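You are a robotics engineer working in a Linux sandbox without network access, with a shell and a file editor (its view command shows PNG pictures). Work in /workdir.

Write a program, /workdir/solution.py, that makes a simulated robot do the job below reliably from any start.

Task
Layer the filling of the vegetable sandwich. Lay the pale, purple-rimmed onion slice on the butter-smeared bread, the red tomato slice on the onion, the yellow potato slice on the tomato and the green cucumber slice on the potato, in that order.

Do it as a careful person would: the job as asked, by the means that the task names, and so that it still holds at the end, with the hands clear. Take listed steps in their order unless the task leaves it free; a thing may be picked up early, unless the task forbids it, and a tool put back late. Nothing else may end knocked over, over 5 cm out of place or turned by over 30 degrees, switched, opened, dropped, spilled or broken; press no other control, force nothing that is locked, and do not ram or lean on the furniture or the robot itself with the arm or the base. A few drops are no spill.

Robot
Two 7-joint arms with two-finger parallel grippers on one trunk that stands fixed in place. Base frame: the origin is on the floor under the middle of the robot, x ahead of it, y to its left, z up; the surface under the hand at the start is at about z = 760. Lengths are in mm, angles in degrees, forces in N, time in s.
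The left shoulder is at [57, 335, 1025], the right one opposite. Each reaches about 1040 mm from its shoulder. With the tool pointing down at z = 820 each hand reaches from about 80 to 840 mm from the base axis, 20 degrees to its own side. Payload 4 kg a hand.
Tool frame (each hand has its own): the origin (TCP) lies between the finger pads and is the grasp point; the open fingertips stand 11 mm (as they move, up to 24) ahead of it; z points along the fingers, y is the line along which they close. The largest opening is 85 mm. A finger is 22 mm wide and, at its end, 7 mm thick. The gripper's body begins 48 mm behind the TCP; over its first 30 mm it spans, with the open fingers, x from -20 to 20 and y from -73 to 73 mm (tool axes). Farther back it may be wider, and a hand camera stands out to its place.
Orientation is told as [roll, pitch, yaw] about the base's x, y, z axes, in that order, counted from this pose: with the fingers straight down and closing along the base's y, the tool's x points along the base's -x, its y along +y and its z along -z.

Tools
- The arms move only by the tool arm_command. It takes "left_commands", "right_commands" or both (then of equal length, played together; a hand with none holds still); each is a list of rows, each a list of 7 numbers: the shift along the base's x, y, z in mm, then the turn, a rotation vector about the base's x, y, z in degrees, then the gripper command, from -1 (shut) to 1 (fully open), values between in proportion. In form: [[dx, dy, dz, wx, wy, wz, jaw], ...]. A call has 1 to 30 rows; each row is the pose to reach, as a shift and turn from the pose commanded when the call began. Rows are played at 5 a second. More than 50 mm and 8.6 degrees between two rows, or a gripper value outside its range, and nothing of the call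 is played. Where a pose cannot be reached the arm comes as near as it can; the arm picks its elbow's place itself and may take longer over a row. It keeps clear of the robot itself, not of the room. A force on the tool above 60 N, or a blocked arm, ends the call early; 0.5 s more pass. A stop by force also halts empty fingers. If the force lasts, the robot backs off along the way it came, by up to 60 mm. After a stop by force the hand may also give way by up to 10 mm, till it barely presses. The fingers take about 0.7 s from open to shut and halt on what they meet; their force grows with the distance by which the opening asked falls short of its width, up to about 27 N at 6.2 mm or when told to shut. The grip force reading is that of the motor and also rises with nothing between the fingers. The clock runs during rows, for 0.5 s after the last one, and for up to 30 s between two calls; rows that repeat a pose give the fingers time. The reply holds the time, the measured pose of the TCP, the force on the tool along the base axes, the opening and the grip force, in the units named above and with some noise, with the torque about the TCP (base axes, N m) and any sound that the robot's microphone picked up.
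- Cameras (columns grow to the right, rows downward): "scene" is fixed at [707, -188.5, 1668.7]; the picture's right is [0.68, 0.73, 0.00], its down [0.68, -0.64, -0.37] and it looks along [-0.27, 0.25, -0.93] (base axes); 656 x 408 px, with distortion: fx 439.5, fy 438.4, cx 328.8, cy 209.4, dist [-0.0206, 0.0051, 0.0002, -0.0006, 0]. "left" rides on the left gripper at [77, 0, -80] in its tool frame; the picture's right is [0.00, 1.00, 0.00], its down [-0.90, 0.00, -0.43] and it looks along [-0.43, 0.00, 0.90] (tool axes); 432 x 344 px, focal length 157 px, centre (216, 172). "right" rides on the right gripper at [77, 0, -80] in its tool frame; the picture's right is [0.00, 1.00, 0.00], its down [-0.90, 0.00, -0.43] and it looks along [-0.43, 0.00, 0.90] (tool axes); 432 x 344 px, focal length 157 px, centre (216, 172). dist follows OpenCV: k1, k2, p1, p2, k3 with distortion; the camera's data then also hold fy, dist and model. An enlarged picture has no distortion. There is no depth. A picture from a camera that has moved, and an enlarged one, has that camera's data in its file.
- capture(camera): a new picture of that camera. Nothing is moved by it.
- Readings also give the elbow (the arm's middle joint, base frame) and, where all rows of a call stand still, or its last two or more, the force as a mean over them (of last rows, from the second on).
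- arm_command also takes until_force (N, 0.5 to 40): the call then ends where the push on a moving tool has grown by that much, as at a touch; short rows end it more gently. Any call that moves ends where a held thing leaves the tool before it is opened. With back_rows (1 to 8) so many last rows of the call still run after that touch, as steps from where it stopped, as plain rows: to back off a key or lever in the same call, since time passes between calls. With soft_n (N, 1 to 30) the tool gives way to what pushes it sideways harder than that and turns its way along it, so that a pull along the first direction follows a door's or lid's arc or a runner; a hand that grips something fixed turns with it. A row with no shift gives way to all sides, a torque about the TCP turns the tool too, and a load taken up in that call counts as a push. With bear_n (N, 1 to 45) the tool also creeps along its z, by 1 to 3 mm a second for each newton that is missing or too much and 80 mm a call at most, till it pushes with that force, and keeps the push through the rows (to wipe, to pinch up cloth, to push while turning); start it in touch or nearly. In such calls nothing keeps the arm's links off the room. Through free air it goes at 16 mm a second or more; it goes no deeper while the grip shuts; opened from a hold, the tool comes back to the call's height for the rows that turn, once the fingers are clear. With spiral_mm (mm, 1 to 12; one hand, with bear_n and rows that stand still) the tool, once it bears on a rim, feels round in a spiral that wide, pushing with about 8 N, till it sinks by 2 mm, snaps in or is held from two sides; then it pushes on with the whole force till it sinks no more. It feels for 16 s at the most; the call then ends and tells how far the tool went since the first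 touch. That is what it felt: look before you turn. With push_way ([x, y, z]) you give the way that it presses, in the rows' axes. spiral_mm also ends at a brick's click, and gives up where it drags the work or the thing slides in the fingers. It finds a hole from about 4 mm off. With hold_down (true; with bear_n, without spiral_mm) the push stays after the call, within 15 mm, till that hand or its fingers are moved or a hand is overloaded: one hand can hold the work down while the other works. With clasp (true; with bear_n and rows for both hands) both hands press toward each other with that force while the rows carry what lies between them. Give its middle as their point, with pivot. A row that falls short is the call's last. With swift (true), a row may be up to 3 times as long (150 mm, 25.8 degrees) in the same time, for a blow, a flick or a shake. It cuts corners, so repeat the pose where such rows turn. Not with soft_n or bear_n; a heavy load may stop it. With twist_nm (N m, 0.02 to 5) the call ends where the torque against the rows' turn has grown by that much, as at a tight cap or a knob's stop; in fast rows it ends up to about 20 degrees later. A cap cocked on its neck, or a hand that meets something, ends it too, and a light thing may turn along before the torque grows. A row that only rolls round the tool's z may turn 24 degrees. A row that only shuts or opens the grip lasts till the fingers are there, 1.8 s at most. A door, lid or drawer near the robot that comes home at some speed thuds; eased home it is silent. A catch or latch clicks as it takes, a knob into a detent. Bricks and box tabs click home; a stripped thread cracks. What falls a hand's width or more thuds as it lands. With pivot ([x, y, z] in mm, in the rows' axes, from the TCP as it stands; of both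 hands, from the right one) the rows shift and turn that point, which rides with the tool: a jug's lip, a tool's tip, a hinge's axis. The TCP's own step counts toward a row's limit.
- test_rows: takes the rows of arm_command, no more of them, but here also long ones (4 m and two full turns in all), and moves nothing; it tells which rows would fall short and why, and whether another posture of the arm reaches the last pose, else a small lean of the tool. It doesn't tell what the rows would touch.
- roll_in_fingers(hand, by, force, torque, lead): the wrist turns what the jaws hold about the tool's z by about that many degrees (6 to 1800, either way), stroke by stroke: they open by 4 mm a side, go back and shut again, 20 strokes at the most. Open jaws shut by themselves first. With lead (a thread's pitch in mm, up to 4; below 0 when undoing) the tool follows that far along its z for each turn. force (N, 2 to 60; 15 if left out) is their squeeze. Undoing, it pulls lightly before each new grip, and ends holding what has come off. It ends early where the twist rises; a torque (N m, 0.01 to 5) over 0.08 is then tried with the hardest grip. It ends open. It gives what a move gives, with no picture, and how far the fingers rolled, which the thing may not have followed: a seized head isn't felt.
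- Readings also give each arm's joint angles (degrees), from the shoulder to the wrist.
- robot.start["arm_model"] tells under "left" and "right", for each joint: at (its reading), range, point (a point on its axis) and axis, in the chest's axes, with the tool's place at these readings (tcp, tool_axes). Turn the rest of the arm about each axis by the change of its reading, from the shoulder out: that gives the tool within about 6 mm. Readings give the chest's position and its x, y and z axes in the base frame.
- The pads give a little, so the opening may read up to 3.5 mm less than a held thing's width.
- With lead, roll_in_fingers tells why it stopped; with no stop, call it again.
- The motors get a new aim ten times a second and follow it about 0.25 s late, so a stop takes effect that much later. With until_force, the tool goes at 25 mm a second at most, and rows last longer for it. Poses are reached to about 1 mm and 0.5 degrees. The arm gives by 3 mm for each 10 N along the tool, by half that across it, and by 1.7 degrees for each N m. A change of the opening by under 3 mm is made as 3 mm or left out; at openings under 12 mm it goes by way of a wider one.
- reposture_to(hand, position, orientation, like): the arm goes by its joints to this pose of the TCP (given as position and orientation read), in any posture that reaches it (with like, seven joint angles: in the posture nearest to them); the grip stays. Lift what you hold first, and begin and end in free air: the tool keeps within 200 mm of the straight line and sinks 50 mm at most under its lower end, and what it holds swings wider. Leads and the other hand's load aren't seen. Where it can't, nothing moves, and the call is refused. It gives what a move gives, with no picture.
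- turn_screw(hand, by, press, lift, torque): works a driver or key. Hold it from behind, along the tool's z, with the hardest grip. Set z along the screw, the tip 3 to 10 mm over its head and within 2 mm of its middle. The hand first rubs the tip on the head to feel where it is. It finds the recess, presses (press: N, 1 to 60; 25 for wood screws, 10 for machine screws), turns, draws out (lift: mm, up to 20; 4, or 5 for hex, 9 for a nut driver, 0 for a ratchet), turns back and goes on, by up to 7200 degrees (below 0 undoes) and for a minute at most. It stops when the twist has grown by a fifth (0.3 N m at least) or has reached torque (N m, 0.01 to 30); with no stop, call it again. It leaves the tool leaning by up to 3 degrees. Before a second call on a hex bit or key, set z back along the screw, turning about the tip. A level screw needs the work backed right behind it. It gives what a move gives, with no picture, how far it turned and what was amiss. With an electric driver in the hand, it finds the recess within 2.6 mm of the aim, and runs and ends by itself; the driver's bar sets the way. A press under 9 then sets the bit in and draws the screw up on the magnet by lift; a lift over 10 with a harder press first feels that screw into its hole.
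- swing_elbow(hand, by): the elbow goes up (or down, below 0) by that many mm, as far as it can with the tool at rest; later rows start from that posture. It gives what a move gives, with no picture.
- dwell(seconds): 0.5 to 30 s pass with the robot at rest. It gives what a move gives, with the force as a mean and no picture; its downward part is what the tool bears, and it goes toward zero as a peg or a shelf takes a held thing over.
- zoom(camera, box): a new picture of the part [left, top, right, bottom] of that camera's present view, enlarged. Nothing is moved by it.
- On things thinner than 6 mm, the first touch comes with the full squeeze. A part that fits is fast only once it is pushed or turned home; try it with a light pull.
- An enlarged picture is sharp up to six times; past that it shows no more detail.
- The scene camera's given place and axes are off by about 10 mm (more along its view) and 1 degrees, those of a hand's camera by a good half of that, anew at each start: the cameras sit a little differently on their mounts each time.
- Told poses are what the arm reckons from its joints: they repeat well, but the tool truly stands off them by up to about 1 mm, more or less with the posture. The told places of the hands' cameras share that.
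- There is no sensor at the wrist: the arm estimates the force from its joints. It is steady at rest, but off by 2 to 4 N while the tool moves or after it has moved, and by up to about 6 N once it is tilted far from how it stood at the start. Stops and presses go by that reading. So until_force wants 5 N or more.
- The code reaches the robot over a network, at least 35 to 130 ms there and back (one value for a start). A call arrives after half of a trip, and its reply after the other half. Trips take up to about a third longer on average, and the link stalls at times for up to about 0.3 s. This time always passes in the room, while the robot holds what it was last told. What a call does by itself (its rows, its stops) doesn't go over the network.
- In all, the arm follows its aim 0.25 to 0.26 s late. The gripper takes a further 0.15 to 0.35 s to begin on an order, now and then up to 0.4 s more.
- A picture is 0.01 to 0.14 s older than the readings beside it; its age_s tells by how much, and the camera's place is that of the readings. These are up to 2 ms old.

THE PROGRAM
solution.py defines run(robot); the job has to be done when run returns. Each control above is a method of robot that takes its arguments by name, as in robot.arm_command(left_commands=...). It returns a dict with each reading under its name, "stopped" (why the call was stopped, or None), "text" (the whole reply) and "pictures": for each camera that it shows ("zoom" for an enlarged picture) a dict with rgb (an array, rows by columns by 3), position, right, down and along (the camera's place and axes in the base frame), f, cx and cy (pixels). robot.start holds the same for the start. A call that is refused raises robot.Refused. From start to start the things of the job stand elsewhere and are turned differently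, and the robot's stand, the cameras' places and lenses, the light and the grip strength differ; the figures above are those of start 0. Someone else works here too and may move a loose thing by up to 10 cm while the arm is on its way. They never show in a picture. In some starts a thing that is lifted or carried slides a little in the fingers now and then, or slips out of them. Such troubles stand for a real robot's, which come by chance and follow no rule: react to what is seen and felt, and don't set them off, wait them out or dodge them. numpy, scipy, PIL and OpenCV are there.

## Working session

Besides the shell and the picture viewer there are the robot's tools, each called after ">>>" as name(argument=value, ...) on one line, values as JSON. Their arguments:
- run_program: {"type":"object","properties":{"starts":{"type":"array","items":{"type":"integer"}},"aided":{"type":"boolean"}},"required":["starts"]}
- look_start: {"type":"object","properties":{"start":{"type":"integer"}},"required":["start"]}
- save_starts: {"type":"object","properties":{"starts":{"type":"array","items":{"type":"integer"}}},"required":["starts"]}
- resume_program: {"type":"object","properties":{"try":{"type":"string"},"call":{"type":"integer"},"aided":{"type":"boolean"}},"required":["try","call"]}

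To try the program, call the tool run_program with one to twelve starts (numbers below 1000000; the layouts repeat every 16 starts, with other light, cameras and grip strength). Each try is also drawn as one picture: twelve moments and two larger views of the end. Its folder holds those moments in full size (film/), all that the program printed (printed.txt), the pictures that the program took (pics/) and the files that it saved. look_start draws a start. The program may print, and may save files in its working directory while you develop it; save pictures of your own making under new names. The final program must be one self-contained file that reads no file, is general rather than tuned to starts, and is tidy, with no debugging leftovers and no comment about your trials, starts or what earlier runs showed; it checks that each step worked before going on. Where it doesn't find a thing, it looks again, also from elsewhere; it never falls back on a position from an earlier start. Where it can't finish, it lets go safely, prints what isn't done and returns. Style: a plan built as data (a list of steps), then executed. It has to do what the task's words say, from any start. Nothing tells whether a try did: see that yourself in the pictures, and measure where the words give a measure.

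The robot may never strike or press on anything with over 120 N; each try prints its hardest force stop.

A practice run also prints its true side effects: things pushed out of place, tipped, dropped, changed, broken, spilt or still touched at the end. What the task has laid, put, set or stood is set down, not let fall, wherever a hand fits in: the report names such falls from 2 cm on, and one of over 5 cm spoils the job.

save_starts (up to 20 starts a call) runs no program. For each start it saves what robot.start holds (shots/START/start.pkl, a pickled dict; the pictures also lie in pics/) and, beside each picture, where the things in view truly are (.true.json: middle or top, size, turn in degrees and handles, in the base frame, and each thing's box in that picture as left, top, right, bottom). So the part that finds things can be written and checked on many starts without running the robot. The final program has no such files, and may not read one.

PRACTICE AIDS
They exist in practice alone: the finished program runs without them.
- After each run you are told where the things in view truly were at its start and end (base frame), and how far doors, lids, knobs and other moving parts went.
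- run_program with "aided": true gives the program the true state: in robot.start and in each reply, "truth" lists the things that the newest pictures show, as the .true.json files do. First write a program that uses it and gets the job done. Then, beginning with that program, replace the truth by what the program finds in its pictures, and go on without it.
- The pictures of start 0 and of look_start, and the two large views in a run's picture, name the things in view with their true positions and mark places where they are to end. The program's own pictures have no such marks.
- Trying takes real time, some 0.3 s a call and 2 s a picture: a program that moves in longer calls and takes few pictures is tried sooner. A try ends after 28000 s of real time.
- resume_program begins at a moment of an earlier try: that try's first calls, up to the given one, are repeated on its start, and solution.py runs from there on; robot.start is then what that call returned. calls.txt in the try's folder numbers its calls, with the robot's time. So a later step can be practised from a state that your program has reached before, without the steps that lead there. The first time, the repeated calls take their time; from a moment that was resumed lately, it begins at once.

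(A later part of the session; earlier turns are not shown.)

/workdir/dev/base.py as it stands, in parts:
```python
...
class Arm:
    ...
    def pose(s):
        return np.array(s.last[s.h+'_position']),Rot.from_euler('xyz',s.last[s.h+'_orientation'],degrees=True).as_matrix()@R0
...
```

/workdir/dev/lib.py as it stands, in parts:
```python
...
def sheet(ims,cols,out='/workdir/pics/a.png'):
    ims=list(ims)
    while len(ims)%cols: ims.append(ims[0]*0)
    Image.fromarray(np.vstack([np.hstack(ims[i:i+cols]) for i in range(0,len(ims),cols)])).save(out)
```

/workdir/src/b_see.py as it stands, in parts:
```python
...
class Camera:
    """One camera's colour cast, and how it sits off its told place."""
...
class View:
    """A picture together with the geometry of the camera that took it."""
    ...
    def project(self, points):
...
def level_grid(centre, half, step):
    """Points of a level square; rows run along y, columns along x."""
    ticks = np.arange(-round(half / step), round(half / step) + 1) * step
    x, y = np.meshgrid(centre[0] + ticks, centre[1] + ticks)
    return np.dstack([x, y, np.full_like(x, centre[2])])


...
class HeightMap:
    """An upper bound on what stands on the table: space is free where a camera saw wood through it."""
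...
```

```bash
cd /workdir && ls && cat src/a_head.py && cat src/b_see.py
```

```text
dev
pics
runs
shots
solution.py
src
start0
tab.py
"""Layer the filling of a vegetable sandwich: onion, tomato, potato, cucumber on buttered bread.

Lengths are in mm, angles in degrees, forces in N; places are in the robot's base frame.
"""
from collections import namedtuple

import cv2
import numpy as np
from scipy import ndimage
from scipy.optimize import least_squares
from scipy.spatial.transform import Rotation

# radius and oval: mean and swing of the outline; tint: log(R/G), log(B/G) of the cut face.
Kind = namedtuple("Kind", "radius oval thickness tint spread")
SLICES = {
    "onion": Kind(23.5, 1.0, 7.0, (0.09, 0.0), (0.05, 0.05)),
    "tomato": Kind(24.9, 1.0, 8.0, (1.0, -0.4), (0.2, 0.18)),
    "potato": Kind(22.4, 2.3, 8.0, (0.1, -0.26), (0.05, 0.09)),
    "cucumber": Kind(18.6, 0.6, 6.0, (-0.04, -0.26), (0.05, 0.1)),
}
TABLE_Z = 760.0
UP = np.array([0.0, 0.0, 1.0])


# ---------------------------------------------------------------- pictures

def log_colour(rgb):
    """Brightness and two tints per pixel; the tints hardly change in shadow."""
    r, g, b = np.moveaxis(np.log(rgb.astype(np.float32) + 4), -1, 0)
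    return np.dstack([(r + g + b) / 3, r - g, b - g])


class Camera:
    """One camera's colour cast, and how it sits off its told place."""

    def __init__(self, picture):
        colour = log_colour(picture["rgb"]).reshape(-1, 3)
        grey = (np.abs(colour[:, 1:]).max(1) < 0.35) & (colour[:, 0] > 4.15) & (colour[:, 0] < 5.4)
        self.cast = np.zeros(3, np.float32)
        if grey.sum() > 500:
            self.cast[1:] = np.median(colour[grey, 1:], 0)
        self.mount = np.zeros(6)


class View:
    """A picture together with the geometry of the camera that took it."""

    def __init__(self, picture, camera):
        self.picture, self.camera = picture, camera
        self.colour = log_colour(picture["rgb"]) - camera.cast
        self.told_axes = np.array([picture[k] for k in ("right", "down", "along")], float).T

    @property
    def origin(self):
        return np.asarray(self.picture["position"]) + self.told_axes @ self.camera.mount[:3]

    def project(self, points):
        p = self.picture
        axes = self.told_axes @ Rotation.from_rotvec(self.camera.mount[3:], degrees=True).as_matrix()
        local = (points - self.origin) @ axes
        depth = np.maximum(local[..., 2], 1.0)
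        x, y = np.clip(local[..., 0] / depth, -3, 3), np.clip(local[..., 1] / depth, -3, 3)
        if p.get("dist") is not None:
            k1, k2, p1, p2, k3 = p["dist"]
            r2 = x * x + y * y
            gain = 1 + r2 * (k1 + r2 * (k2 + r2 * k3))
            x, y = (x * gain + 2 * p1 * x * y + p2 * (r2 + 2 * x * x),
                    y * gain + p1 * (r2 + 2 * y * y) + 2 * p2 * x * y)
        return np.stack([p["cx"] + p["f"] * x, p["cy"] + p.get("fy", p["f"]) * y], -1)

    def sample(self, points):
        """The colours at a 2-D array of points, and which of them are in the picture."""
        uv = (self.project(points) - 0.5).astype(np.float32)
        rows, columns = self.colour.shape[:2]
        inside = (uv >= 0).all(-1) & (uv[..., 0] <= columns - 1) & (uv[..., 1] <= rows - 1)
        return cv2.remap(self.colour, uv, None, cv2.INTER_LINEAR, borderMode=cv2.BORDER_REPLICATE), inside


def level_grid(centre, half, step):
    """Points of a level square; rows run along y, columns along x."""
    ticks = np.arange(-round(half / step), round(half / step) + 1) * step
    x, y = np.meshgrid(centre[0] + ticks, centre[1] + ticks)
    return np.dstack([x, y, np.full_like(x, centre[2])])


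def disc(radius):
    ticks = np.arange(-int(radius), int(radius) + 1)
    return (np.hypot(*np.meshgrid(ticks, ticks)) <= radius).astype(np.uint8)


def disc_mean(image, radius):
    kernel = disc(radius).astype(np.float32)
    return cv2.filter2D(image.astype(np.float32), -1, kernel / kernel.sum())


def peaks(score, spacing, least, count):
    """Indices of the best local maxima, best first."""
    found = np.argwhere((score >= ndimage.maximum_filter(score, spacing)) & (score > least))
    return [tuple(i) for i in sorted(found, key=lambda i: -score[tuple(i)])[:count]]


# ---------------------------------------------------------------- slices

ANGLES = np.linspace(0, 2 * np.pi, 72, endpoint=False)
RAYS = np.stack([np.cos(ANGLES), np.sin(ANGLES), 0 * ANGLES], -1)
HARMONICS = np.stack([np.ones_like(ANGLES)] + [f(n * ANGLES) for n in (1, 2, 3, 4) for f in (np.cos, np.sin)], -1)
EDGE_WEIGHTS = np.array([0.8, 1.3, 1.3], np.float32)

# centre: middle of the top face; rim: its edge, from the centre; support: share of the edge seen.
Outline = namedtuple("Outline", "centre rim support tint")


def likeness(name, tint):
    """From 0 to 1. Glare bleaches a cut face, so paler shades of its tint count for a part."""
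    kind = SLICES[name]
    own = np.float32(kind.tint)
    white = np.float32([0.08, 0.0])
    scores = []
    for share, weight in ((1.0, 1.0), (0.7, 0.8), (0.45, 0.65), (0.25, 0.55), (0.1, 0.5), (0.0, 0.4)):
        spread = 0.05 + (np.float32(kind.spread) - 0.05) * share
        misfit = (tint - white - (own - white) * share) / spread
        scores.append(weight * np.exp(-0.25 * (misfit ** 2).sum(-1)))
    return np.max(scores, 0)


def wall_shift(view, centre, thickness):
    """How far a slice's lower edge shows beside its upper one, in the plane of its top."""
    sight = view.origin - centre
    return sight * [1, 1, 0] * thickness / (sight[2] + thickness)


def round_things(view, name, centre, half, step, count=1):
    """Places within a level square where the picture shows a slice's outline: (score, centre, radii)."""
    kind = SLICES[name]
    margin = int((kind.radius + kind.oval + 14) / step)
    points = level_grid(centre, half + margin * step, step)
    colour, inside = view.sample(points)
    smooth = cv2.GaussianBlur(colour * EDGE_WEIGHTS, (0, 0), 0.9)
    gy, gx = np.gradient(smooth, axis=(0, 1))
    size = len(points) - 2 * margin
    core = np.s_[margin:margin + size, margin:margin + size]
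    wall = wall_shift(view, centre, kind.thickness) if half < 150 else np.zeros(3)
    chosen = slice(None, None, 3)
    edges = []
    for c, s, _ in RAYS[chosen][:12]:
        edge = np.linalg.norm(gx * c + gy * s, axis=-1) - 0.7 * np.linalg.norm(gy * c - gx * s, axis=-1)
        edge = cv2.dilate(np.maximum(edge, 0) * inside, disc(max(1.5, 1.2 / step)))
        edges.append(cv2.GaussianBlur(edge / (edge + 0.05), (0, 0), 0.8))

    def seen_at(k, offset):
        j, i = margin + np.clip(np.round(offset[:2] / step).astype(int), -margin, margin)
        return edges[k % 12][i:i + size, j:j + size]

    turns = np.radians(np.arange(0, 180, 22.5))
    shapes = [kind.radius + kind.oval * np.cos(2 * (ANGLES - turn)) for turn in turns]
    if step > 1.5:
        shapes = [np.full_like(ANGLES, kind.radius)]
    scores = np.zeros((len(shapes), size, size), np.float32)
    for score, radii in zip(scores, shapes):
        total = 0.0
        for k, (ray, radius) in enumerate(zip(RAYS[chosen], radii[chosen])):
            score += seen_at(k, ray * radius)
            total += 1
            if ray @ wall > 1.5:
                score += 0.6 * seen_at(k, ray * radius + wall)
                total += 0.6
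        score /= total
    face = disc_mean(likeness(name, cv2.blur(colour, (3, 3))[..., 1:]) * inside, 0.85 * kind.radius / step)
    best = scores.max(0) * np.sqrt(np.maximum(face[core], 0))
    return [(float(best[i]), points[core][i], shapes[scores[(slice(None), *i)].argmax()])
            for i in peaks(best, int(30 / step), 0.2, count)]


def trace(view, name, centre, radii):
    """Draw a rough outline onto the edge of the slice's top face."""
    kind = SLICES[name]
    offsets = np.arange(-6, 14, 0.2)
    prior = np.diag([0.3, 0.0, 0.0, 0.3, 0.3, 1.5, 1.5, 3.0, 3.0])
    nominal = np.eye(9)[0] * kind.radius
    for reach in (2.0, 1.5, 1.0, 0.8):
        colour, inside = view.sample(centre + RAYS[:, None] * (radii[:, None] + offsets)[..., None])
        colour = ndimage.gaussian_filter1d(colour * EDGE_WEIGHTS, 0.3, axis=0, mode="wrap")
        slope = ndimage.gaussian_filter1d(colour, 2.0, axis=1, order=1)
        edge = np.linalg.norm(slope, axis=-1) * inside
        edge = edge / (edge + 0.025)
        departure = np.linalg.norm(colour - colour[:, offsets < -3.5].mean(1, keepdims=True), axis=-1)
        leaving = ndimage.gaussian_filter1d(departure, 2.0, axis=1, order=1) > 0
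        upper = ndimage.gaussian_filter1d(edge * np.where(leaving, 1.0, 0.4), 0.7, axis=0, mode="wrap")
        walls = np.maximum(RAYS @ wall_shift(view, centre, kind.thickness), 0)
        lower = np.array([np.interp(offsets + w, offsets, e) for w, e in zip(walls, edge)])
        picks = ((upper + 0.6 * lower) * np.exp(-0.125 * (offsets / reach) ** 2)).argmax(1)
        strength = upper[np.arange(len(picks)), picks]
        found, weight = radii + offsets[picks], strength
        for _ in range(4):
            terms = np.linalg.solve(HARMONICS.T * weight @ HARMONICS + prior + 1e-3 * np.eye(9),
                                    HARMONICS.T * weight @ found + prior @ nominal)
            error = found - HARMONICS @ terms
            weight = strength / (1 + (error / 0.5) ** 2)
        centre = centre + [terms[1], terms[2], 0]
        terms[1:3] = 0
        radii = HARMONICS @ terms
    face, _ = view.sample(centre + RAYS[:, None] * np.outer(radii, np.linspace(0.3, 0.85, 12))[..., None])
    support = np.mean((np.abs(error) < 0.9) & (strength > 0.2))
    return Outline(centre, RAYS * radii[:, None], support, np.median(face[..., 1:], (0, 1)))


def find_slice(view, name, near, half, heights=()):
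    """The slice's outline within half of near, at its height or one of the others; None if it isn't there."""
    origin, candidates = view.origin, []
    for height in (near[2], *heights):
        centre = origin + (near - origin) * (height - origin[2]) / (near[2] - origin[2])
        candidates += round_things(view, name, centre, half, 0.8 if half < 40 else 1.2)
    for _, centre, radii in sorted(candidates, key=lambda c: -c[0]):
        outline = trace(view, name, centre, radii)
        size = np.linalg.norm(outline.rim, axis=1).mean() / SLICES[name].radius
        if outline.support > 0.7 and 0.87 < size < 1.13 and likeness(name, outline.tint) > 0.2:
            return outline
    return None


def width_along(rim, direction):
    return float(np.ptp(rim @ direction))


def gradient_of(views, outlines, centre):
    """A slice's rise per mm along x and y, from how its outline changes between views."""
    slants = np.array([(v.origin - centre) * [1, 1, 0] / (v.origin - centre)[2] for v in views])
    radii = np.array([np.linalg.norm(o.rim, axis=1) for o in outlines])
    rim = RAYS[:, :2] * radii.mean(0)[:, None]
    effect = np.vstack([-(RAYS @ slant)[:, None] * rim for slant in slants - slants.mean(0)])
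    return np.linalg.lstsq(effect, (radii - radii.mean(0)).ravel(), rcond=None)[0]


# ---------------------------------------------------------------- bread

def bread_parts(colour):
    """Masks of crumb, butter and crust."""
    red, blue = colour[..., 1], colour[..., 2]
    pale = (red > -0.055) & (red < 0.13) & (colour[..., 0] > 3.5)
    return pale & (blue < -0.02) & (blue >= -0.15), pale & (blue < -0.15), (red > 0.13) & (blue < -0.55 * red - 0.08)


def bread_leads(view, centre, half, step=3.0):
    """Places that look like bread with butter in its middle: (score, place)."""
    points = level_grid(centre, half, step)
    colour, inside = view.sample(points)
    crumb, butter, _ = (mask & inside for mask in bread_parts(colour))
    butter_share = disc_mean(butter, 30 / step)
    score = (disc_mean(crumb | butter, 45 / step) * np.clip(disc_mean(crumb, 45 / step) / 0.5, 0, 1)
             * np.clip(butter_share / 0.12, 0, 1) * np.clip((0.9 - butter_share) / 0.3, 0, 1))
    score = cv2.GaussianBlur(score, (0, 0), 8 / step)
    return [(float(score[i]), points[i]) for i in peaks(score, int(100 / step), 0.25, 3)]


def find_bread(view, near, half, step=0.8):
    """The middle of the butter-smeared face within half of near, at the height of near; or None."""
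    points = level_grid(near, half + 75, step)
    colour, inside = view.sample(points)
    crumb, butter, crust = (mask & inside for mask in bread_parts(cv2.GaussianBlur(colour, (0, 0), 1.0)))
    face = ndimage.binary_fill_holes(crumb | butter)
    face = cv2.morphologyEx(face.astype(np.uint8), cv2.MORPH_OPEN, disc(7 / step))
    labels, count = ndimage.label(face)
    for label in range(1, count + 1):
        region = labels == label
        if not 6000 < region.sum() * step ** 2 < 14000:
            continue
        border = region & ~ndimage.binary_erosion(region)
        crusted = cv2.dilate(crust.astype(np.uint8), disc(5 / step))[border].mean()
        if crusted > 0.4 and 0.03 < butter[region].mean() < 0.5:
            return points[region].mean(0)
    return None


def match_smear(model, centre, view, near, half, step=0.4):
    """Where, at the height of near, view shows the smear that the model view shows round centre; or None."""
    def smear(source, middle, size):
        yellow = source.sample(level_grid(middle, size, step))[0][..., 2]
        yellow = np.clip(yellow, -0.45, 0.0)
        return cv2.GaussianBlur(yellow, (0, 0), 1.5) - cv2.GaussianBlur(yellow, (0, 0), 12)

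    score = cv2.matchTemplate(smear(view, near, 28 + half), smear(model, centre, 28), cv2.TM_CCOEFF_NORMED)
    _, best, _, (j, i) = cv2.minMaxLoc(score)
    if best < 0.55 or min(i, j) == 0 or max(i, j) == len(score) - 1:
        return None
    fine = [0.5 * (a - c) / (a - 2 * b + c) for a, b, c in (score[i, j - 1:j + 2], score[i - 1:i + 2, j])]
    return near + np.append((np.array([j, i]) + fine - (len(score) - 1) / 2) * step, 0)


# ---------------------------------------------------------------- several views

def triangulate(views, places):
    """The point nearest to the lines of sight through places, and its largest distance from one."""
    rays = [(p - v.origin) / np.linalg.norm(p - v.origin) for v, p in zip(views, places)]
    across = [np.eye(3) - np.outer(ray, ray) for ray in rays]
    point = np.linalg.solve(sum(across), sum(a @ p for a, p in zip(across, places)))
    return point, max(np.linalg.norm(a @ (point - p)) for a, p in zip(across, places))


def fit_mount(camera, views, places):
    """Correct a hand camera's mount so that its views of one point agree. Returns the point and the miss."""
    pixels = [v.project(p) for v, p in zip(views, places)]
    scales = [np.linalg.norm(p - v.origin) / v.picture["f"] for v, p in zip(views, places)]

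    def misses(unknowns):
        camera.mount = unknowns[:6]
        return np.concatenate([(v.project(unknowns[6:]) - uv) * s for v, uv, s in zip(views, pixels, scales)])

    def residuals(unknowns):
        return np.concatenate([misses(unknowns) / 0.35, unknowns[:3] / 4.0, unknowns[3:6] / 0.45])

    solution = least_squares(residuals, np.append(camera.mount, np.mean(places, 0))).x
    return solution[6:], np.abs(misses(solution)).max()


class HeightMap:
    """An upper bound on what stands on the table: space is free where a camera saw wood through it."""

    STEP, HALF, TALLEST = 4.0, 800.0, 215.0

    def __init__(self, views, fresh, table):
        self.table = table
        self.points = level_grid((600.0, 0.0, table), self.HALF, self.STEP)
        woods = [self.wood(view) for view in views]
        seen = np.any(woods, 0)
        labels, _ = ndimage.label(cv2.dilate(seen.astype(np.uint8), disc(3)))
        largest = seen & (labels == 1 + np.argmax(np.bincount(labels.ravel(), minlength=2)[1:]))
        self.top = np.zeros(seen.shape, np.uint8)
        if largest.any():
            cv2.fillConvexPoly(self.top, cv2.convexHull(cv2.findNonZero(largest.astype(np.uint8))), 1)
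        self.heights = np.full(seen.shape, self.TALLEST, np.float32)
        for view, wood in zip(views, woods):
            free = cv2.erode(wood, disc(1 if view.camera.mount.any() else 2)) & self.top
            origin = view.origin
            x, y = (origin[:2] - self.points[0, 0, :2]) / self.STEP
            for level in np.arange(0, min(self.TALLEST, origin[2] - table - 40), 6.0):
                gain = 1 - level / (origin[2] - table)
                warp = np.float32([[gain, 0, x * (1 - gain)], [0, gain, y * (1 - gain)]])
                clear = cv2.warpAffine(free, warp, free.shape, flags=cv2.INTER_NEAREST) > 0
                self.heights[clear] = np.minimum(self.heights[clear], level)
        self.heights *= cv2.erode(self.top, disc(4))
        if fresh is not None:
            self.add_newcomers(fresh)

    def wood(self, view):
        colour, inside = view.sample(self.points)
        red, blue = colour[..., 1], colour[..., 2]
        wood = inside & (red > 0.28) & (red < 1.2) & (blue < 0.05 - 0.2 * red) & (blue > -0.15 - 0.5 * red)
        wood = cv2.morphologyEx(wood.astype(np.uint8), cv2.MORPH_OPEN, disc(1))
        return cv2.morphologyEx(wood, cv2.MORPH_CLOSE, disc(2.3))

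    def add_newcomers(self, view):
        """Bright things that the newest view shows may have been put there since the others were taken."""
        colour, inside = view.sample(self.points)
        near = np.linalg.norm((self.points - view.origin)[..., :2], axis=-1) < 0.55 * (view.origin[2] - self.table)
        bright = cv2.morphologyEx((colour[..., 0] > 4.3).astype(np.uint8), cv2.MORPH_OPEN, disc(2.3))
        other = inside & near & (bright & self.top > 0) & (self.wood(view) == 0)
        self.heights[other] = np.maximum(self.heights[other], 10)

    def stamp(self, centre, radius, height):
        self.heights[np.linalg.norm((self.points - centre)[..., :2], axis=-1) < radius] = height

    def overlap(self, points, margin):
        """How deep each point lies in things grown sideways by margin; far below zero over bare table."""
        ticks = np.argwhere(disc(margin / self.STEP)) - int(margin / self.STEP)
        cells = np.round((points[:, 1::-1] - self.points[0, 0, 1::-1]) / self.STEP).astype(int)
        cells = np.clip(cells[:, None] + ticks, 0, len(self.heights) - 1)
        heights = self.heights[cells[..., 0], cells[..., 1]].max(1)
        return np.where(heights > 0, self.table + heights - points[:, 2], -1e3)
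```

```bash
cd /workdir && cat dev/lib.py dev/base.py && cat dev/e3.py
```

```text
import glob,pickle,json,time,sys
for f in sorted(glob.glob('/workdir/src/[a-y]_*.py')): exec(compile(open(f).read(),f,'exec'))
from PIL import Image
def tile(v,c,half=38,n=150,rims=()):
    g=level_grid(c,half,2*half/n); uv=(v.project(g)-.5).astype('f4')
    im=cv2.remap(v.picture['rgb'],uv,None,cv2.INTER_LINEAR)[:n,:n].copy()
    for P,col in rims:
        for p in P: 
            j,i=((p[:2]-c[:2]+half)*n/(2*half)).round().astype(int)
            if 0<=i<n and 0<=j<n: im[i,j]=col
    return im
def sheet(ims,cols,out='/workdir/pics/a.png'):
    ims=list(ims)
    while len(ims)%cols: ims.append(ims[0]*0)
    Image.fromarray(np.vstack([np.hstack(ims[i:i+cols]) for i in range(0,len(ims),cols)])).save(out)
import numpy as np, cv2, pickle, time
from scipy.spatial.transform import Rotation as Rot
R0=np.diag([-1.,1.,-1.])
def frame(h,l): return Rot.from_euler('yz',[l,h-180],degrees=True).as_matrix()@R0
def tip(w): return 11+np.sqrt(57.5**2-(37-(85.4-w)/2)**2)-44
CAM=np.array([77.,0,-80])
def wrap(a): return (a+180)%360-180
def project(p,X):
    d=X-p['position']; z=d@p['along']; x=d@p['right']/z; y=d@p['down']/z
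    return p['cx']+p['f']*x,p['cy']+p.get('fy',p['f'])*y
class Arm:
    def __init__(s,robot,h):
        s.r=robot; s.h=h; s.last=robot.start; s.jaw=85.
        m=robot.start['arm_model'][h]
        s.sh=np.array(m['point'][1])+robot.start['chest position']
        p,R=s.pose()
        g=s.radial(p)+m['at'][6]*np.sign(m['axis'][6][2])
        s.hd=g+wrap(np.degrees(np.arctan2(R[1,0],R[0,0]))-g); s.ln=0.
    def radial(s,p): return np.degrees(np.arctan2(p[1]-s.sh[1],p[0]-s.sh[0]))
    def reach(s,p,hd,ln): return np.linalg.norm(p-309.5*frame(hd,ln)[:,2]-s.sh)
    def pose(s):
        return np.array(s.last[s.h+'_position']),Rot.from_euler('xyz',s.last[s.h+'_orientation'],degrees=True).as_matrix()@R0
    def move(s,p=None,hd=None,ln=None,w=None,step=40,hold=0,tag='',**kw):
        p0,Rc=s.pose(); p=p0 if p is None else np.array(p,float)
        hd=s.hd if hd is None else hd; ln=s.ln if ln is None else ln
        if w is not None: s.jaw=w
        j=float(np.clip(s.jaw/42.5-1,-1,1))
        n=int(max(1,np.ceil(np.linalg.norm(p-p0)/step),np.ceil(np.hypot(hd-s.hd,ln-s.ln)/7)))
        way=[(p0+(p-p0)*k/n,frame(s.hd+(hd-s.hd)*k/n,s.ln+(ln-s.ln)*k/n)) for k in range(1,n+1)]
        way+=[way[-1]]*hold
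        while way:
            part,way=way[:22],way[22:]
            p0,Rc=s.pose()
            rows=[[*map(float,q-p0),*map(float,Rot.from_matrix(R@Rc.T).as_rotvec(degrees=True)),j] for q,R in part]
            s.last=s.r.arm_command(**{s.h+'_commands':rows},**kw)
            if s.last['stopped']: break
        s.hd,s.ln=hd,ln
        l=s.last;h=s.h
        print(h[0],tag,'t',l['time_s'],l[h+'_position'],'err',(s.pose()[0]-p).round(1),'rot %.1f'%np.degrees(Rot.from_matrix(s.pose()[1]@frame(hd,ln).T).magnitude()),'F',l[h+'_ft_force'],'w',l[h+'_grip_width'],'gf',l[h+'_finger_force'],'q',[round(q) for q in l[h+'_joint angles']],(l['stopped'] or '')[:70])
        return l
NAMES=['onion slice','tomato slice','boiled potato slice','cucumber slice']
def run(robot):
    arms={h:Arm(robot,h) for h in ('left','right')}
    T={}; data=[]
    def upd(rep):
        for t in rep.get('truth',[]): T[t['name']]=t
    def keep(a,tag,rep,cam,name=None):
        upd(rep)
        h=a.h
        data.append(dict(tag=tag,name=name,hand=h,pic=rep['pictures'][cam],pose=a.pose(),w=a.last[h+'_grip_width'],truth=dict(T)))
    def zoom(a,X,half,tag,name):
        p,R=a.pose(); c=p+R@CAM
        pic=dict(position=c,right=R@[0,1,0],down=R@[-.903,0,-.43],along=R@[-.43,0,.903],f=156.7,cx=216,cy=172)
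        g=np.array([[i,j,0] for i in(-1,1) for j in(-1,1)])*half+X
        u,v=project(pic,g)
        box=[int(max(0,u.min())),int(max(0,v.min())),int(min(432,u.max()+1)),int(min(344,v.max()+1))]
        keep(a,tag,robot.zoom(camera=a.h,box=box),'zoom',name)
    def home(a):
        a.move(a.pose()[0]*[1,1,0]+[0,0,max(950,a.pose()[0][2])],tag='up')
        a.move([390,280 if a.h=='left' else -280,1045],0,25,85,tag='home')
    def look(a,X,H,hd,off,tag,name,half=45):
        for ln in range(0,45,2):
            p=X+[off[0],off[1],H]-frame(hd,ln)@CAM
            if a.reach(p,hd,ln)<722: break
        a.move(p,hd,ln,hold=1,tag=tag)
        zoom(a,X,half,tag,name)
    upd(robot.start)
    GOAL={476:1.0,543:2.0,568:3.0,505:1.5}.get(round(robot.start['left_position'][0]),1.2)
    for a in arms.values(): home(a)
    for a in arms.values(): keep(a,'survey',robot.capture(camera=a.h),a.h)
    keep(a,'scene',robot.capture(camera='scene'),'scene')
    under='butter-smeared bread slice'
    for name in NAMES:
        t=T[name]; X=np.array([*t['centre'][:2],t['foot_top_z'][1]])
        a=min(arms.values(),key=lambda a:np.linalg.norm((X-a.sh)[:2]))
        for b in arms.values():
            if b is not a and b.ln!=25: home(b)
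        rad=a.radial(X)
        a.move(a.pose()[0]*[1,1,0]+[0,0,max(950,a.pose()[0][2])],tag='up')
        look(a,X,280,rad,(0,0),'look0',name)
        keep(a,'wide',robot.capture(camera=a.h),a.h,name)
        look(a,X,280,rad+(60 if a.h=='right' else -60),(-100,0),'look1',name)
        t=T[name]; X=np.array([*t['centre'][:2],t['foot_top_z'][1]]); th=t['size'][2]; W=min(t['size'][:2])
        best=None
        for hd in rad+np.arange(-90,91,10):
            for ln in range(0,36,1):
                R=frame(hd,ln); s=np.sin(np.radians(ln))
                slide=min(8,ln*0.8)
                p=np.array([X[0],X[1],760.8+11*s])-R[:,2]*tip(W-3)+R[:,0]*[1,1,0]*slide
                if a.reach(p,hd,ln)<722: break
            else: continue
            c=99
            for n,o in T.items():
                if n==name or 'size' not in o: continue
                for sg in(-1,1):
                    c=min(c,np.linalg.norm((X+sg*R[:,1]*40-o['centre'])[:2])-min(o['size'][:2])/2)
                if o['size'][2]>60: c=min(c,np.linalg.norm((X+R[:,0]*90-o['centre'])[:2])-80)
            cost=ln-min(c,25)*2+abs(hd-rad)*.02
            if best is None or cost<best[0]: best=(cost,p,hd,ln)
        _,p,hd,ln=best
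        print('PLAN',name,a.h,round(hd),ln)
        a.move(p+[0,0,110],hd,ln,max(t['size'][:2])+14,tag='over')
        a.move(p+[0,0,25],hold=1,tag='pre')
        keep(a,'prewide',robot.capture(camera=a.h),a.h,name)
        zoom(a,X,45,'pre',name)
        a.move(p,step=8,hold=2,tag='down')
        w=W+1.5; goal=GOAL; log=[]
        while w>W-14:
            a.move(w=w+3.3,hold=2,tag='back %.1f'%w)
            l=a.move(w=w,hold=3,tag='close %.1f'%w)
            f=l[a.h+'_finger_force']; log.append((round(w,1),l[a.h+'_grip_width'],f))
            if f>goal: break
            w-=0.6 if f>0.3 else 0.9
        print('GRIP',name,log)
        a.move(p+[0,0,15],step=5,hold=1,tag='lift')
        zoom(a,X+[0,0,15],40,'held',name)
        u=T[under]; top=u['top_z'] if 'top_z' in u else u['foot_top_z'][1]
        G=np.array([*u['centre'][:2],top]); 
        a.move(p+[0,0,top-760+20],step=15,tag='rise')
        R=frame(hd,ln); off=p-[X[0],X[1],760]
        hd2=a.radial(G); off=Rot.from_euler('z',hd2-hd,degrees=True).apply(off); d=frame(hd2,0)[:,0]
        a.move(G+off+[0,0,25]-d*65,hd2,step=20,hold=1,tag='beside')
        zoom(a,G,70 if 'top_z' in u else 45,'target',under)
        zoom(a,G+[0,0,25+th]-d*65,40,'held2',name)
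        u=T[under]; G=np.array([*u['centre'][:2],top])
        a.move(G+off+[0,0,15],step=20,tag='above')
        a.move(G+off+[0,0,1.5],step=4,hold=2,tag='lay')
        a.move(w=W+12,hold=3,tag='open')
        a.move(G+off+[0,0,50],step=15,tag='clear')
        a.jaw=85
        look(a,G+[0,0,th],170,hd2,(0,0),'stack0',name,70)
        look(a,G+[0,0,th],170,hd2+40,(-60,0),'stack1',name,70)
        print('RESULT',T[name],T[under])
        under=name
    for a in arms.values(): home(a)
    pickle.dump(data,open('data.pkl','wb')); print('.'*1500)
```

View /workdir/start0/pics/000_scene.png

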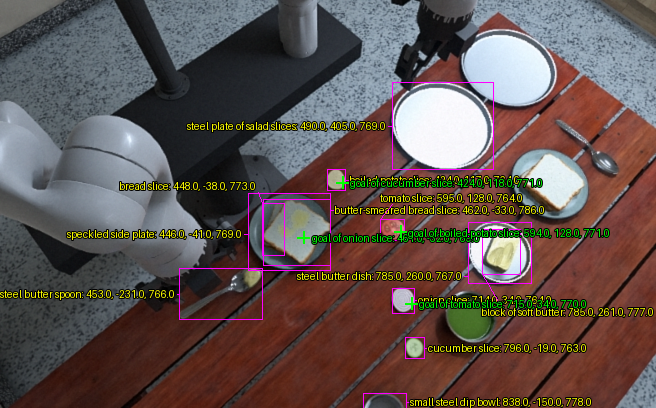

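```bash
cd /workdir && ls dev runs && cat dev/t2.py && cat dev/t1.py && python3 -c "
import json
d=json.load(open('shots/8/pics/000_scene.true.json')) if __import__('os').path.exists('shots/8/pics/000_scene.true.json') else None
print(d)
" | head -c 4000; ls shots/8 shots/8/pics
```

```text
dev:
base.py
e1.py
e2.py
e3.py
e4.py
lib.py
mont.py
show.py
stats.py
stats2.py
t1.py
t2.py

runs:
002_start0
006_start0
007_start1
007_start2
007_start3
007_start6
008_start6
exec(open('/workdir/dev/lib.py').read())
N={'onion slice':'onion','tomato slice':'tomato','boiled potato slice':'potato','cucumber slice':'cucumber','butter-smeared bread slice':'bread'}
from collections import Counter
C=Counter(); t0=time.time()
for s in range(int(sys.argv[1]),int(sys.argv[2])):
    st=pickle.load(open(f'shots/{s}/start.pkl','rb'))
    T={}
    for c in st['pictures']:
        for t in json.load(open(f'shots/{s}/pics/000_{c}.true.json'))['things']: T[t['name']]=t
    V={c:View(p,Camera(p)) for c,p in st['pictures'].items()}
    for tn,n in N.items():
        X=np.array(T[tn]['centre'],float); L=[]
        for c,v in V.items():
            f=bread_leads(v,np.array([600,0,790.]),750) if n=='bread' else round_things(v,n,np.array([600,0,767.]),750,2.2,3)
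            L+=[(round(q[0],2),c[0],bool(np.linalg.norm((q[1]-X)[:2])<(55 if c=='scene' else 30)),q[1][:2].round().astype(int).tolist()) for q in f]
        L.sort(reverse=True); r=next((i for i,l in enumerate(L) if l[2]),-1); C[n,r]+=1
        if r!=0: print(s,n,r,L[:4])
print(sorted(C.items()),time.time()-t0)
exec(open('/workdir/dev/lib.py').read())
N={'onion slice':'onion','tomato slice':'tomato','boiled potato slice':'potato','cucumber slice':'cucumber'}
ims=[]
for r in sys.argv[1:]:
    s=int(r.split('start')[1]); st=pickle.load(open(f'shots/{s}/start.pkl','rb'))
    cams={h:Camera(st['pictures'][h]) for h in ('left','right')}
    for e in pickle.load(open(r+'/data.pkl','rb')):
        if e['name'] in N and e['tag'] in('look0','look1','pre','held','stack0','stack1'):
            t=e['truth'][e['name']]; n=N[e['name']]; X=np.array([*t['centre'][:2],t['foot_top_z'][1]])
            v=View(e['pic'],cams[e['hand']]); t0=time.time()
            c=round_things(v,n,X,20,.8)
            if not c: print('NONE',s,n,e['tag']); ims.append(tile(v,X)); continue
            o=trace(v,n,*c[0][1:]); W=[width_along(o.rim,d) for d in RAYS[:36]]
            im=tile(v,o.centre,rims=[(o.centre+o.rim,(0,255,255))]); ims.append(im)
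            cv2.putText(im,'%.2f %.2f %.1f-%.1f'%(c[0][0],o.support,min(W),max(W)),(2,10),0,.36,(255,255,0))
            cv2.putText(im,'%.2f %.2f'%tuple(o.tint),(2,146),0,.36,(255,255,0))
sheet(ims,12)
{'time_s': 0.0, 'things': [{'name': 'onion slice', 'centre': [810.0, -53.0, 764.0], 'size': [47.0, 48.0, 7.0], 'yaw': 111.0, 'tilt': 0, 'foot_top_z': [760.0, 767.0], 'box': [422, 309, 446, 334]}, {'name': 'butter-smeared bread slice', 'centre': [462.0, -83.0, 786.0], 'corners': [[523.0, -120.0, 787.0], [501.0, -23.0, 787.0], [400.0, -47.0, 786.0], [427.0, -146.0, 783.0]], 'top_z': 792.0, 'box': [273, 193, 336, 255]}, {'name': 'tomato slice', 'centre': [590.0, 156.0, 764.0], 'size': [49.0, 50.0, 8.0], 'yaw': -96.0, 'tilt': 0, 'foot_top_z': [760.0, 768.0], 'box': [407, 174, 428, 197]}, {'name': 'boiled potato slice', 'centre': [583.0, -67.0, 764.0], 'size': [43.0, 46.0, 8.0], 'yaw': -90.0, 'tilt': 0, 'foot_top_z': [760.0, 768.0], 'box': [341, 244, 361, 267]}, {'name': 'cucumber slice', 'centre': [835.0, -126.0, 763.0], 'size': [38.0, 36.0, 6.0], 'yaw': -13.0, 'tilt': 0, 'foot_top_z': [760.0, 766.0], 'box': [412, 348, 431, 367]}, {'name': 'steel butter spoon', 'centre': [453.0, -281.0, 766.0], 'size': [184.0, 42.0, 22.0], 'yaw': 77.0, 'tilt': 5, 'foot_top_z': [747.0, 786.0], 'box': [207, 262, 276, 315]}, {'name': 'bread slice', 'centre': [448.0, -88.0, 773.0], 'corners': [[516.0, -106.0, 769.0], [472.0, -22.0, 775.0], [383.0, -67.0, 775.0], [430.0, -152.0, 776.0]], 'top_z': 779.0, 'box': [273, 195, 324, 245]}, {'name': 'speckled side plate', 'centre': [446.0, -91.0, 769.0], 'size': [176.0, 176.0, 18.0], 'yaw': -90.0, 'tilt': 0, 'foot_top_z': [760.0, 778.0], 'box': [258, 184, 337, 262]}, {'name': 'steel plate of salad slices', 'centre': [490.0, 355.0, 769.0], 'size': [242.0,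 238.0, 18.0], 'yaw': -90.0, 'tilt': 0, 'foot_top_z': [760.0, 778.0], 'box': [388, 64, 490, 145]}, {'name': 'block of soft butter', 'centre': [785.0, 211.0, 777.0], 'corners': [[820.0, 180.0, 770.0], [794.0, 255.0, 767.0], [750.0, 240.0, 770.0], [775.0, 165.0, 777.0]], 'top_z': 791.0, 'box': [484, 202, 520, 245]}, {'name': 'steel butter dish', 'centre': [785.0, 210.0, 767.0], 'size': [136.0, 134.0, 14.0], 'yaw': -90.0, 'tilt': 0, 'foot_top_z': [760.0, 774.0], 'box': [471, 194, 531, 254]}, {'name': 'tomato ketchup bottle flip lid', 'centre': [825.0, -400.0, 960.0], 'handles': [[803.0, -397.0, 957.0]], 'moves': 'turns', 'axis': [0.14, 0.99, 0.0], 'pivot': [845.0, -403.0, 957.0], 'now': -0.0, 'shut_open': [0.0, 150.0]}, {'name': 'steel bowl of green chutney', 'centre': [828.0, 50.0, 782.0], 'size': [100.0, 98.0, 44.0], 'yaw': -90.0, 'tilt': 0, 'foot_top_z': [760.0, 804.0], 'box': [452, 267, 500, 315]}, {'name': 'tiny steel salt bowl', 'centre': [802.0, -305.0, 774.0], 'size': [64.0, 63.0, 29.0], 'yaw': -90.0, 'tilt': 0, 'foot_top_z': [760.0, 789.0], 'box': [338, 399, 370, 422]}, {'name': 'tomato ketchup bottle', 'centre': [825.0, -400.0, 858.0], 'size': [82.0, 52.0, 195.0], 'yaw': -98.0, 'tilt': 0, 'foot_top_z': [760.0, 955.0]}, {'name': 'bread slice', 'centre': [762.0, 418.0, 786.0], 'corners': [[811.0, 370.0, 784.0], [812.0, 465.0, 783.0], [713.0, 465.0, 784.0], [717.0, 366.0, 788.0]], 'top_z': 792.0, 'box': [520, 120, 582, 180]}]}
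shots/8:
pics
start.pkl

shots/8/pics:
000_left.json
000_left.png
000_left.true.json
000_right.json
000_right.png
000_right.true.json
000_scene.json
000_scene.png
000_scene.true.json
```

```bash
cd /workdir && cat > src/c_arm.py <<'EOF'


# ---------------------------------------------------------------- arms

# heading: where the camera side of the hand points; lean: how far the fingers tilt that way.
Pose = namedtuple("Pose", "position heading lean")
FINGERS_DOWN = np.diag([-1.0, 1.0, -1.0])
FULL_OPENING = 85.0
WRIST_BEHIND_TCP, WRIST_REACH = 309.5, 720.0
CONTACT_FORCE = 0.35


def tool_axes(heading, lean):
    return Rotation.from_euler("yz", [lean, heading - 180], degrees=True).as_matrix() @ FINGERS_DOWN


def level_direction(heading):
    return np.array([np.cos(np.radians(heading)), np.sin(np.radians(heading)), 0.0])


def level_distance(a, b):
    return float(np.linalg.norm((a - b)[:2]))


def shifted(pose, shift):
    return pose._replace(position=pose.position + shift)


def between(start, goal, step):
    """Poses after start up to goal, at most step mm and 7 degrees apart."""
    turn = np.hypot(goal.heading - start.heading, goal.lean - start.lean)
    count = int(np.ceil(max(np.linalg.norm(goal.position - start.position) / step, turn / 7.0, 1)))
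    return [Pose(*(a + (b - a) * k / count for a, b in zip(start, goal))) for k in range(1, count + 1)]


def fingertip(opening):
    """How far the fingertips stand ahead of the TCP: they swing forward as they close."""
    return np.sqrt(57.5 ** 2 - (opening / 2 - 5.7) ** 2) - 33.0


def hand_points(pose, opening):
    """Points on the outside of fingers, knuckles, body, camera and wrist."""
    tip, gap = fingertip(opening), opening / 2
    blocks = [((-11, 0, 11), (gap + 1, gap + 8), tip), ((-11, 11), (gap + 14,), tip - 25),
              ((-18, 18), (gap + 15, gap + 32), tip - 45), ((-38, 0, 38), (0, 40, 65), -55),
              ((55, 80, 105), (0, 28), -62), ((-48, 0, 48), (0, 48), -140)]
    points = [(x, side * y, z) for xs, ys, z in blocks for x in xs for y in ys for side in (-1, 1)]
    return pose.position + np.array(points) @ tool_axes(pose.heading, pose.lean).T


class Arm:
    """One arm with its gripper and its camera."""

    def __init__(self, robot, side):
        self.robot, self.side, self.reply = robot, side, robot.start
        self.outward = 1 if side == "left" else -1
        self.opening = FULL_OPENING
        model = robot.start["arm_model"][side]
        self.shoulder = np.add(robot.start["chest position"], model["point"][1])
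        position, axes = self.measured()
        unwound = self.radial(position) + model["at"][6] * np.sign(model["axis"][6][2])
        heading = np.degrees(np.arctan2(axes[1, 0], axes[0, 0]))
        self.pose = Pose(position, unwound + (heading - unwound + 180) % 360 - 180, 0.0)
        self.lens = robot.start["pictures"][side]
        self.camera = Camera(self.lens)
        self.camera_at = (self.lens["position"] - position) @ axes
        self.camera_axes = axes.T @ np.array([self.lens[k] for k in ("right", "down", "along")]).T

    def reading(self, name):
        return self.reply[f"{self.side}_{name}"]

    def measured(self):
        turn = Rotation.from_euler("xyz", self.reading("orientation"), degrees=True)
        return np.array(self.reading("position"), float), turn.as_matrix() @ FINGERS_DOWN

    def radial(self, place):
        """The heading from the shoulder to a place: the middle of the wrist's range there."""
        x, y, _ = place - self.shoulder
        return np.degrees(np.arctan2(y, x))

    def reaches(self, pose):
        wrist = pose.position - WRIST_BEHIND_TCP * tool_axes(pose.heading, pose.lean)[:, 2]
        return np.linalg.norm(wrist - self.shoulder) < WRIST_REACH

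    def leaned_to_reach(self, pose_at, least=0.0):
        """The pose that pose_at gives for the least lean within reach, or None."""
        return next((p for p in map(pose_at, np.arange(least, 46.0)) if self.reaches(p)), None)

    def command(self, rows, **options):
        jaw = float(np.clip(2 * self.opening / FULL_OPENING - 1, -1, 1))
        rows = [[*map(float, row), jaw] for row in rows]
        self.reply = self.robot.arm_command(**{f"{self.side}_commands": rows}, **options)
        return self.reply["stopped"]

    def follow(self, poses, **options):
        """Pass through poses. Returns why the arm stopped early, or None."""
        for first in range(0, len(poses), 24):
            part = poses[first:first + 24]
            position, axes = self.measured()
            turns = [Rotation.from_matrix(tool_axes(p.heading, p.lean) @ axes.T).as_rotvec(degrees=True) for p in part]
            stopped = self.command([[*(p.position - position), *t] for p, t in zip(part, turns)], **options)
            if stopped:
                position, axes = self.measured()
                heading = np.degrees(np.arctan2(-axes[0, 1], axes[1, 1])) + 180
                heading = part[0].heading + (heading - part[0].heading + 180) % 360 - 180
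                self.pose = Pose(position, heading, np.degrees(np.arcsin(axes[2, 0])))
                return stopped
            self.pose = part[-1]._replace(position=self.measured()[0])
        return None

    def move(self, goal, step=35.0, **options):
        return self.follow(between(self.pose, goal, step) + [goal], **options)

    def set_opening(self, opening):
        self.opening = min(opening, FULL_OPENING)
        return self.command([np.zeros(6)] * 3)

    def grip_force(self, readings=2):
        forces = []
        for _ in range(readings):
            self.reply = self.robot.dwell(seconds=0.5)
            forces.append(self.reading("finger_force"))
        return float(np.mean(forces))

    def pinch(self, width, least_force):
        """Close on something soft a millimetre at a time, till the first touch. False if there is none.

        The jaws make no step under 3 mm, so each millimetre goes by way of a wider opening.
        """
        for opening in np.arange(width + 2.5, width - 6.0, -0.9):
            if self.opening < opening + 3.3:
                self.set_opening(self.opening + 3.3)
            if self.set_opening(opening):
                self.set_opening(opening + 5.0)
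                self.set_opening(opening)
            if self.reading("finger_force") > least_force / 2 and self.grip_force() > least_force:
                return True
        return False

    def capture(self):
        return View(self.robot.capture(camera=self.side)["pictures"][self.side], self.camera)

    def zoom(self, places, half):
        """An enlarged picture of the level squares round some places."""
        position, axes = self.measured()
        right, down, along = (axes @ self.camera_axes).T
        here = dict(self.lens, position=position + axes @ self.camera_at, right=right, down=down, along=along)
        pixels = View(here, self.camera).project(np.array([level_grid(p, half, half) for p in places])).reshape(-1, 2)
        size = np.array(self.lens["rgb"].shape[1::-1])
        low = np.clip(np.floor(pixels.min(0)), 0, size - 40)
        high = np.clip(np.ceil(pixels.max(0)), low + 40, size)
        reply = self.robot.zoom(camera=self.side, box=[int(v) for v in (*low, *high)])
        return View(reply["pictures"]["zoom"], self.camera)
EOF
cat > dev/t3.py <<'EOF'
exec(open('/workdir/dev/lib.py').read())
ims=[]
for r in sys.argv[1:]:
    s=int(r.split('start')[1]); st=pickle.load(open(f'shots/{s}/start.pkl','rb'))
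    cams={h:Camera(st['pictures'][h]) for h in ('left','right')}
    V=[View(st['pictures'][h],cams[h]) for h in cams]; T={}
    for e in pickle.load(open(r+'/data.pkl','rb')):
        if e['tag']=='survey': V.append(View(e['pic'],cams[e['hand']])); T=e['truth']
    t0=time.time(); m=HeightMap(V,None,760.); print(time.time()-t0)
    im=cv2.applyColorMap(np.clip(m.heights*1.18,0,255).astype('u1'),cv2.COLORMAP_TURBO)[...,::-1].copy()
    for n,t in T.items():
        if 'size' in t:
            j,i=((np.array(t['centre'][:2])-m.points[0,0,:2])/4).round().astype(int)
            cv2.circle(im,(int(j),int(i)),int(min(t['size'][:2])/8),(255,255,255))
            if t['size'][2]>40: print(s,n,t['centre'],t['size'],m.heights[i,j])
    ims.append(cv2.resize(im[:,110:340],None,fx=1.5,fy=1.5,interpolation=0))
sheet(ims,4)
EOF
python3 dev/t3.py runs/007_start{1,2,3,6}; python3 - <<'EOF'
import numpy as np
exec(open('/workdir/dev/lib.py').read())
for h,l in ((0,0),(30,20),(-100,35),(170,5)):
    a=tool_axes(h,l); print(h,l,np.degrees(np.arctan2(-a[0,1],a[1,1]))+180,np.degrees(np.arcsin(a[2,0])),a[:,2].round(2))
EOF
```

```text
0.07586431503295898
1 tomato ketchup bottle [825.0, -400.0, 858.0] [82.0, 52.0, 195.0] 215.0
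0.06306219100952148
0.06394028663635254
0.06361103057861328
6 steel bowl of green chutney [828.0, 100.0, 782.0] [100.0, 98.0, 44.0] 78.0
0 0 0.0 0.0 [ 0.  0. -1.]
30 20 30.0 19.999999999999996 [ 0.3   0.17 -0.94]
-100 35 260.0 35.0 [-0.1  -0.56 -0.82]
170 5 170.0 5.0 [-0.09  0.02 -1.  ]
```

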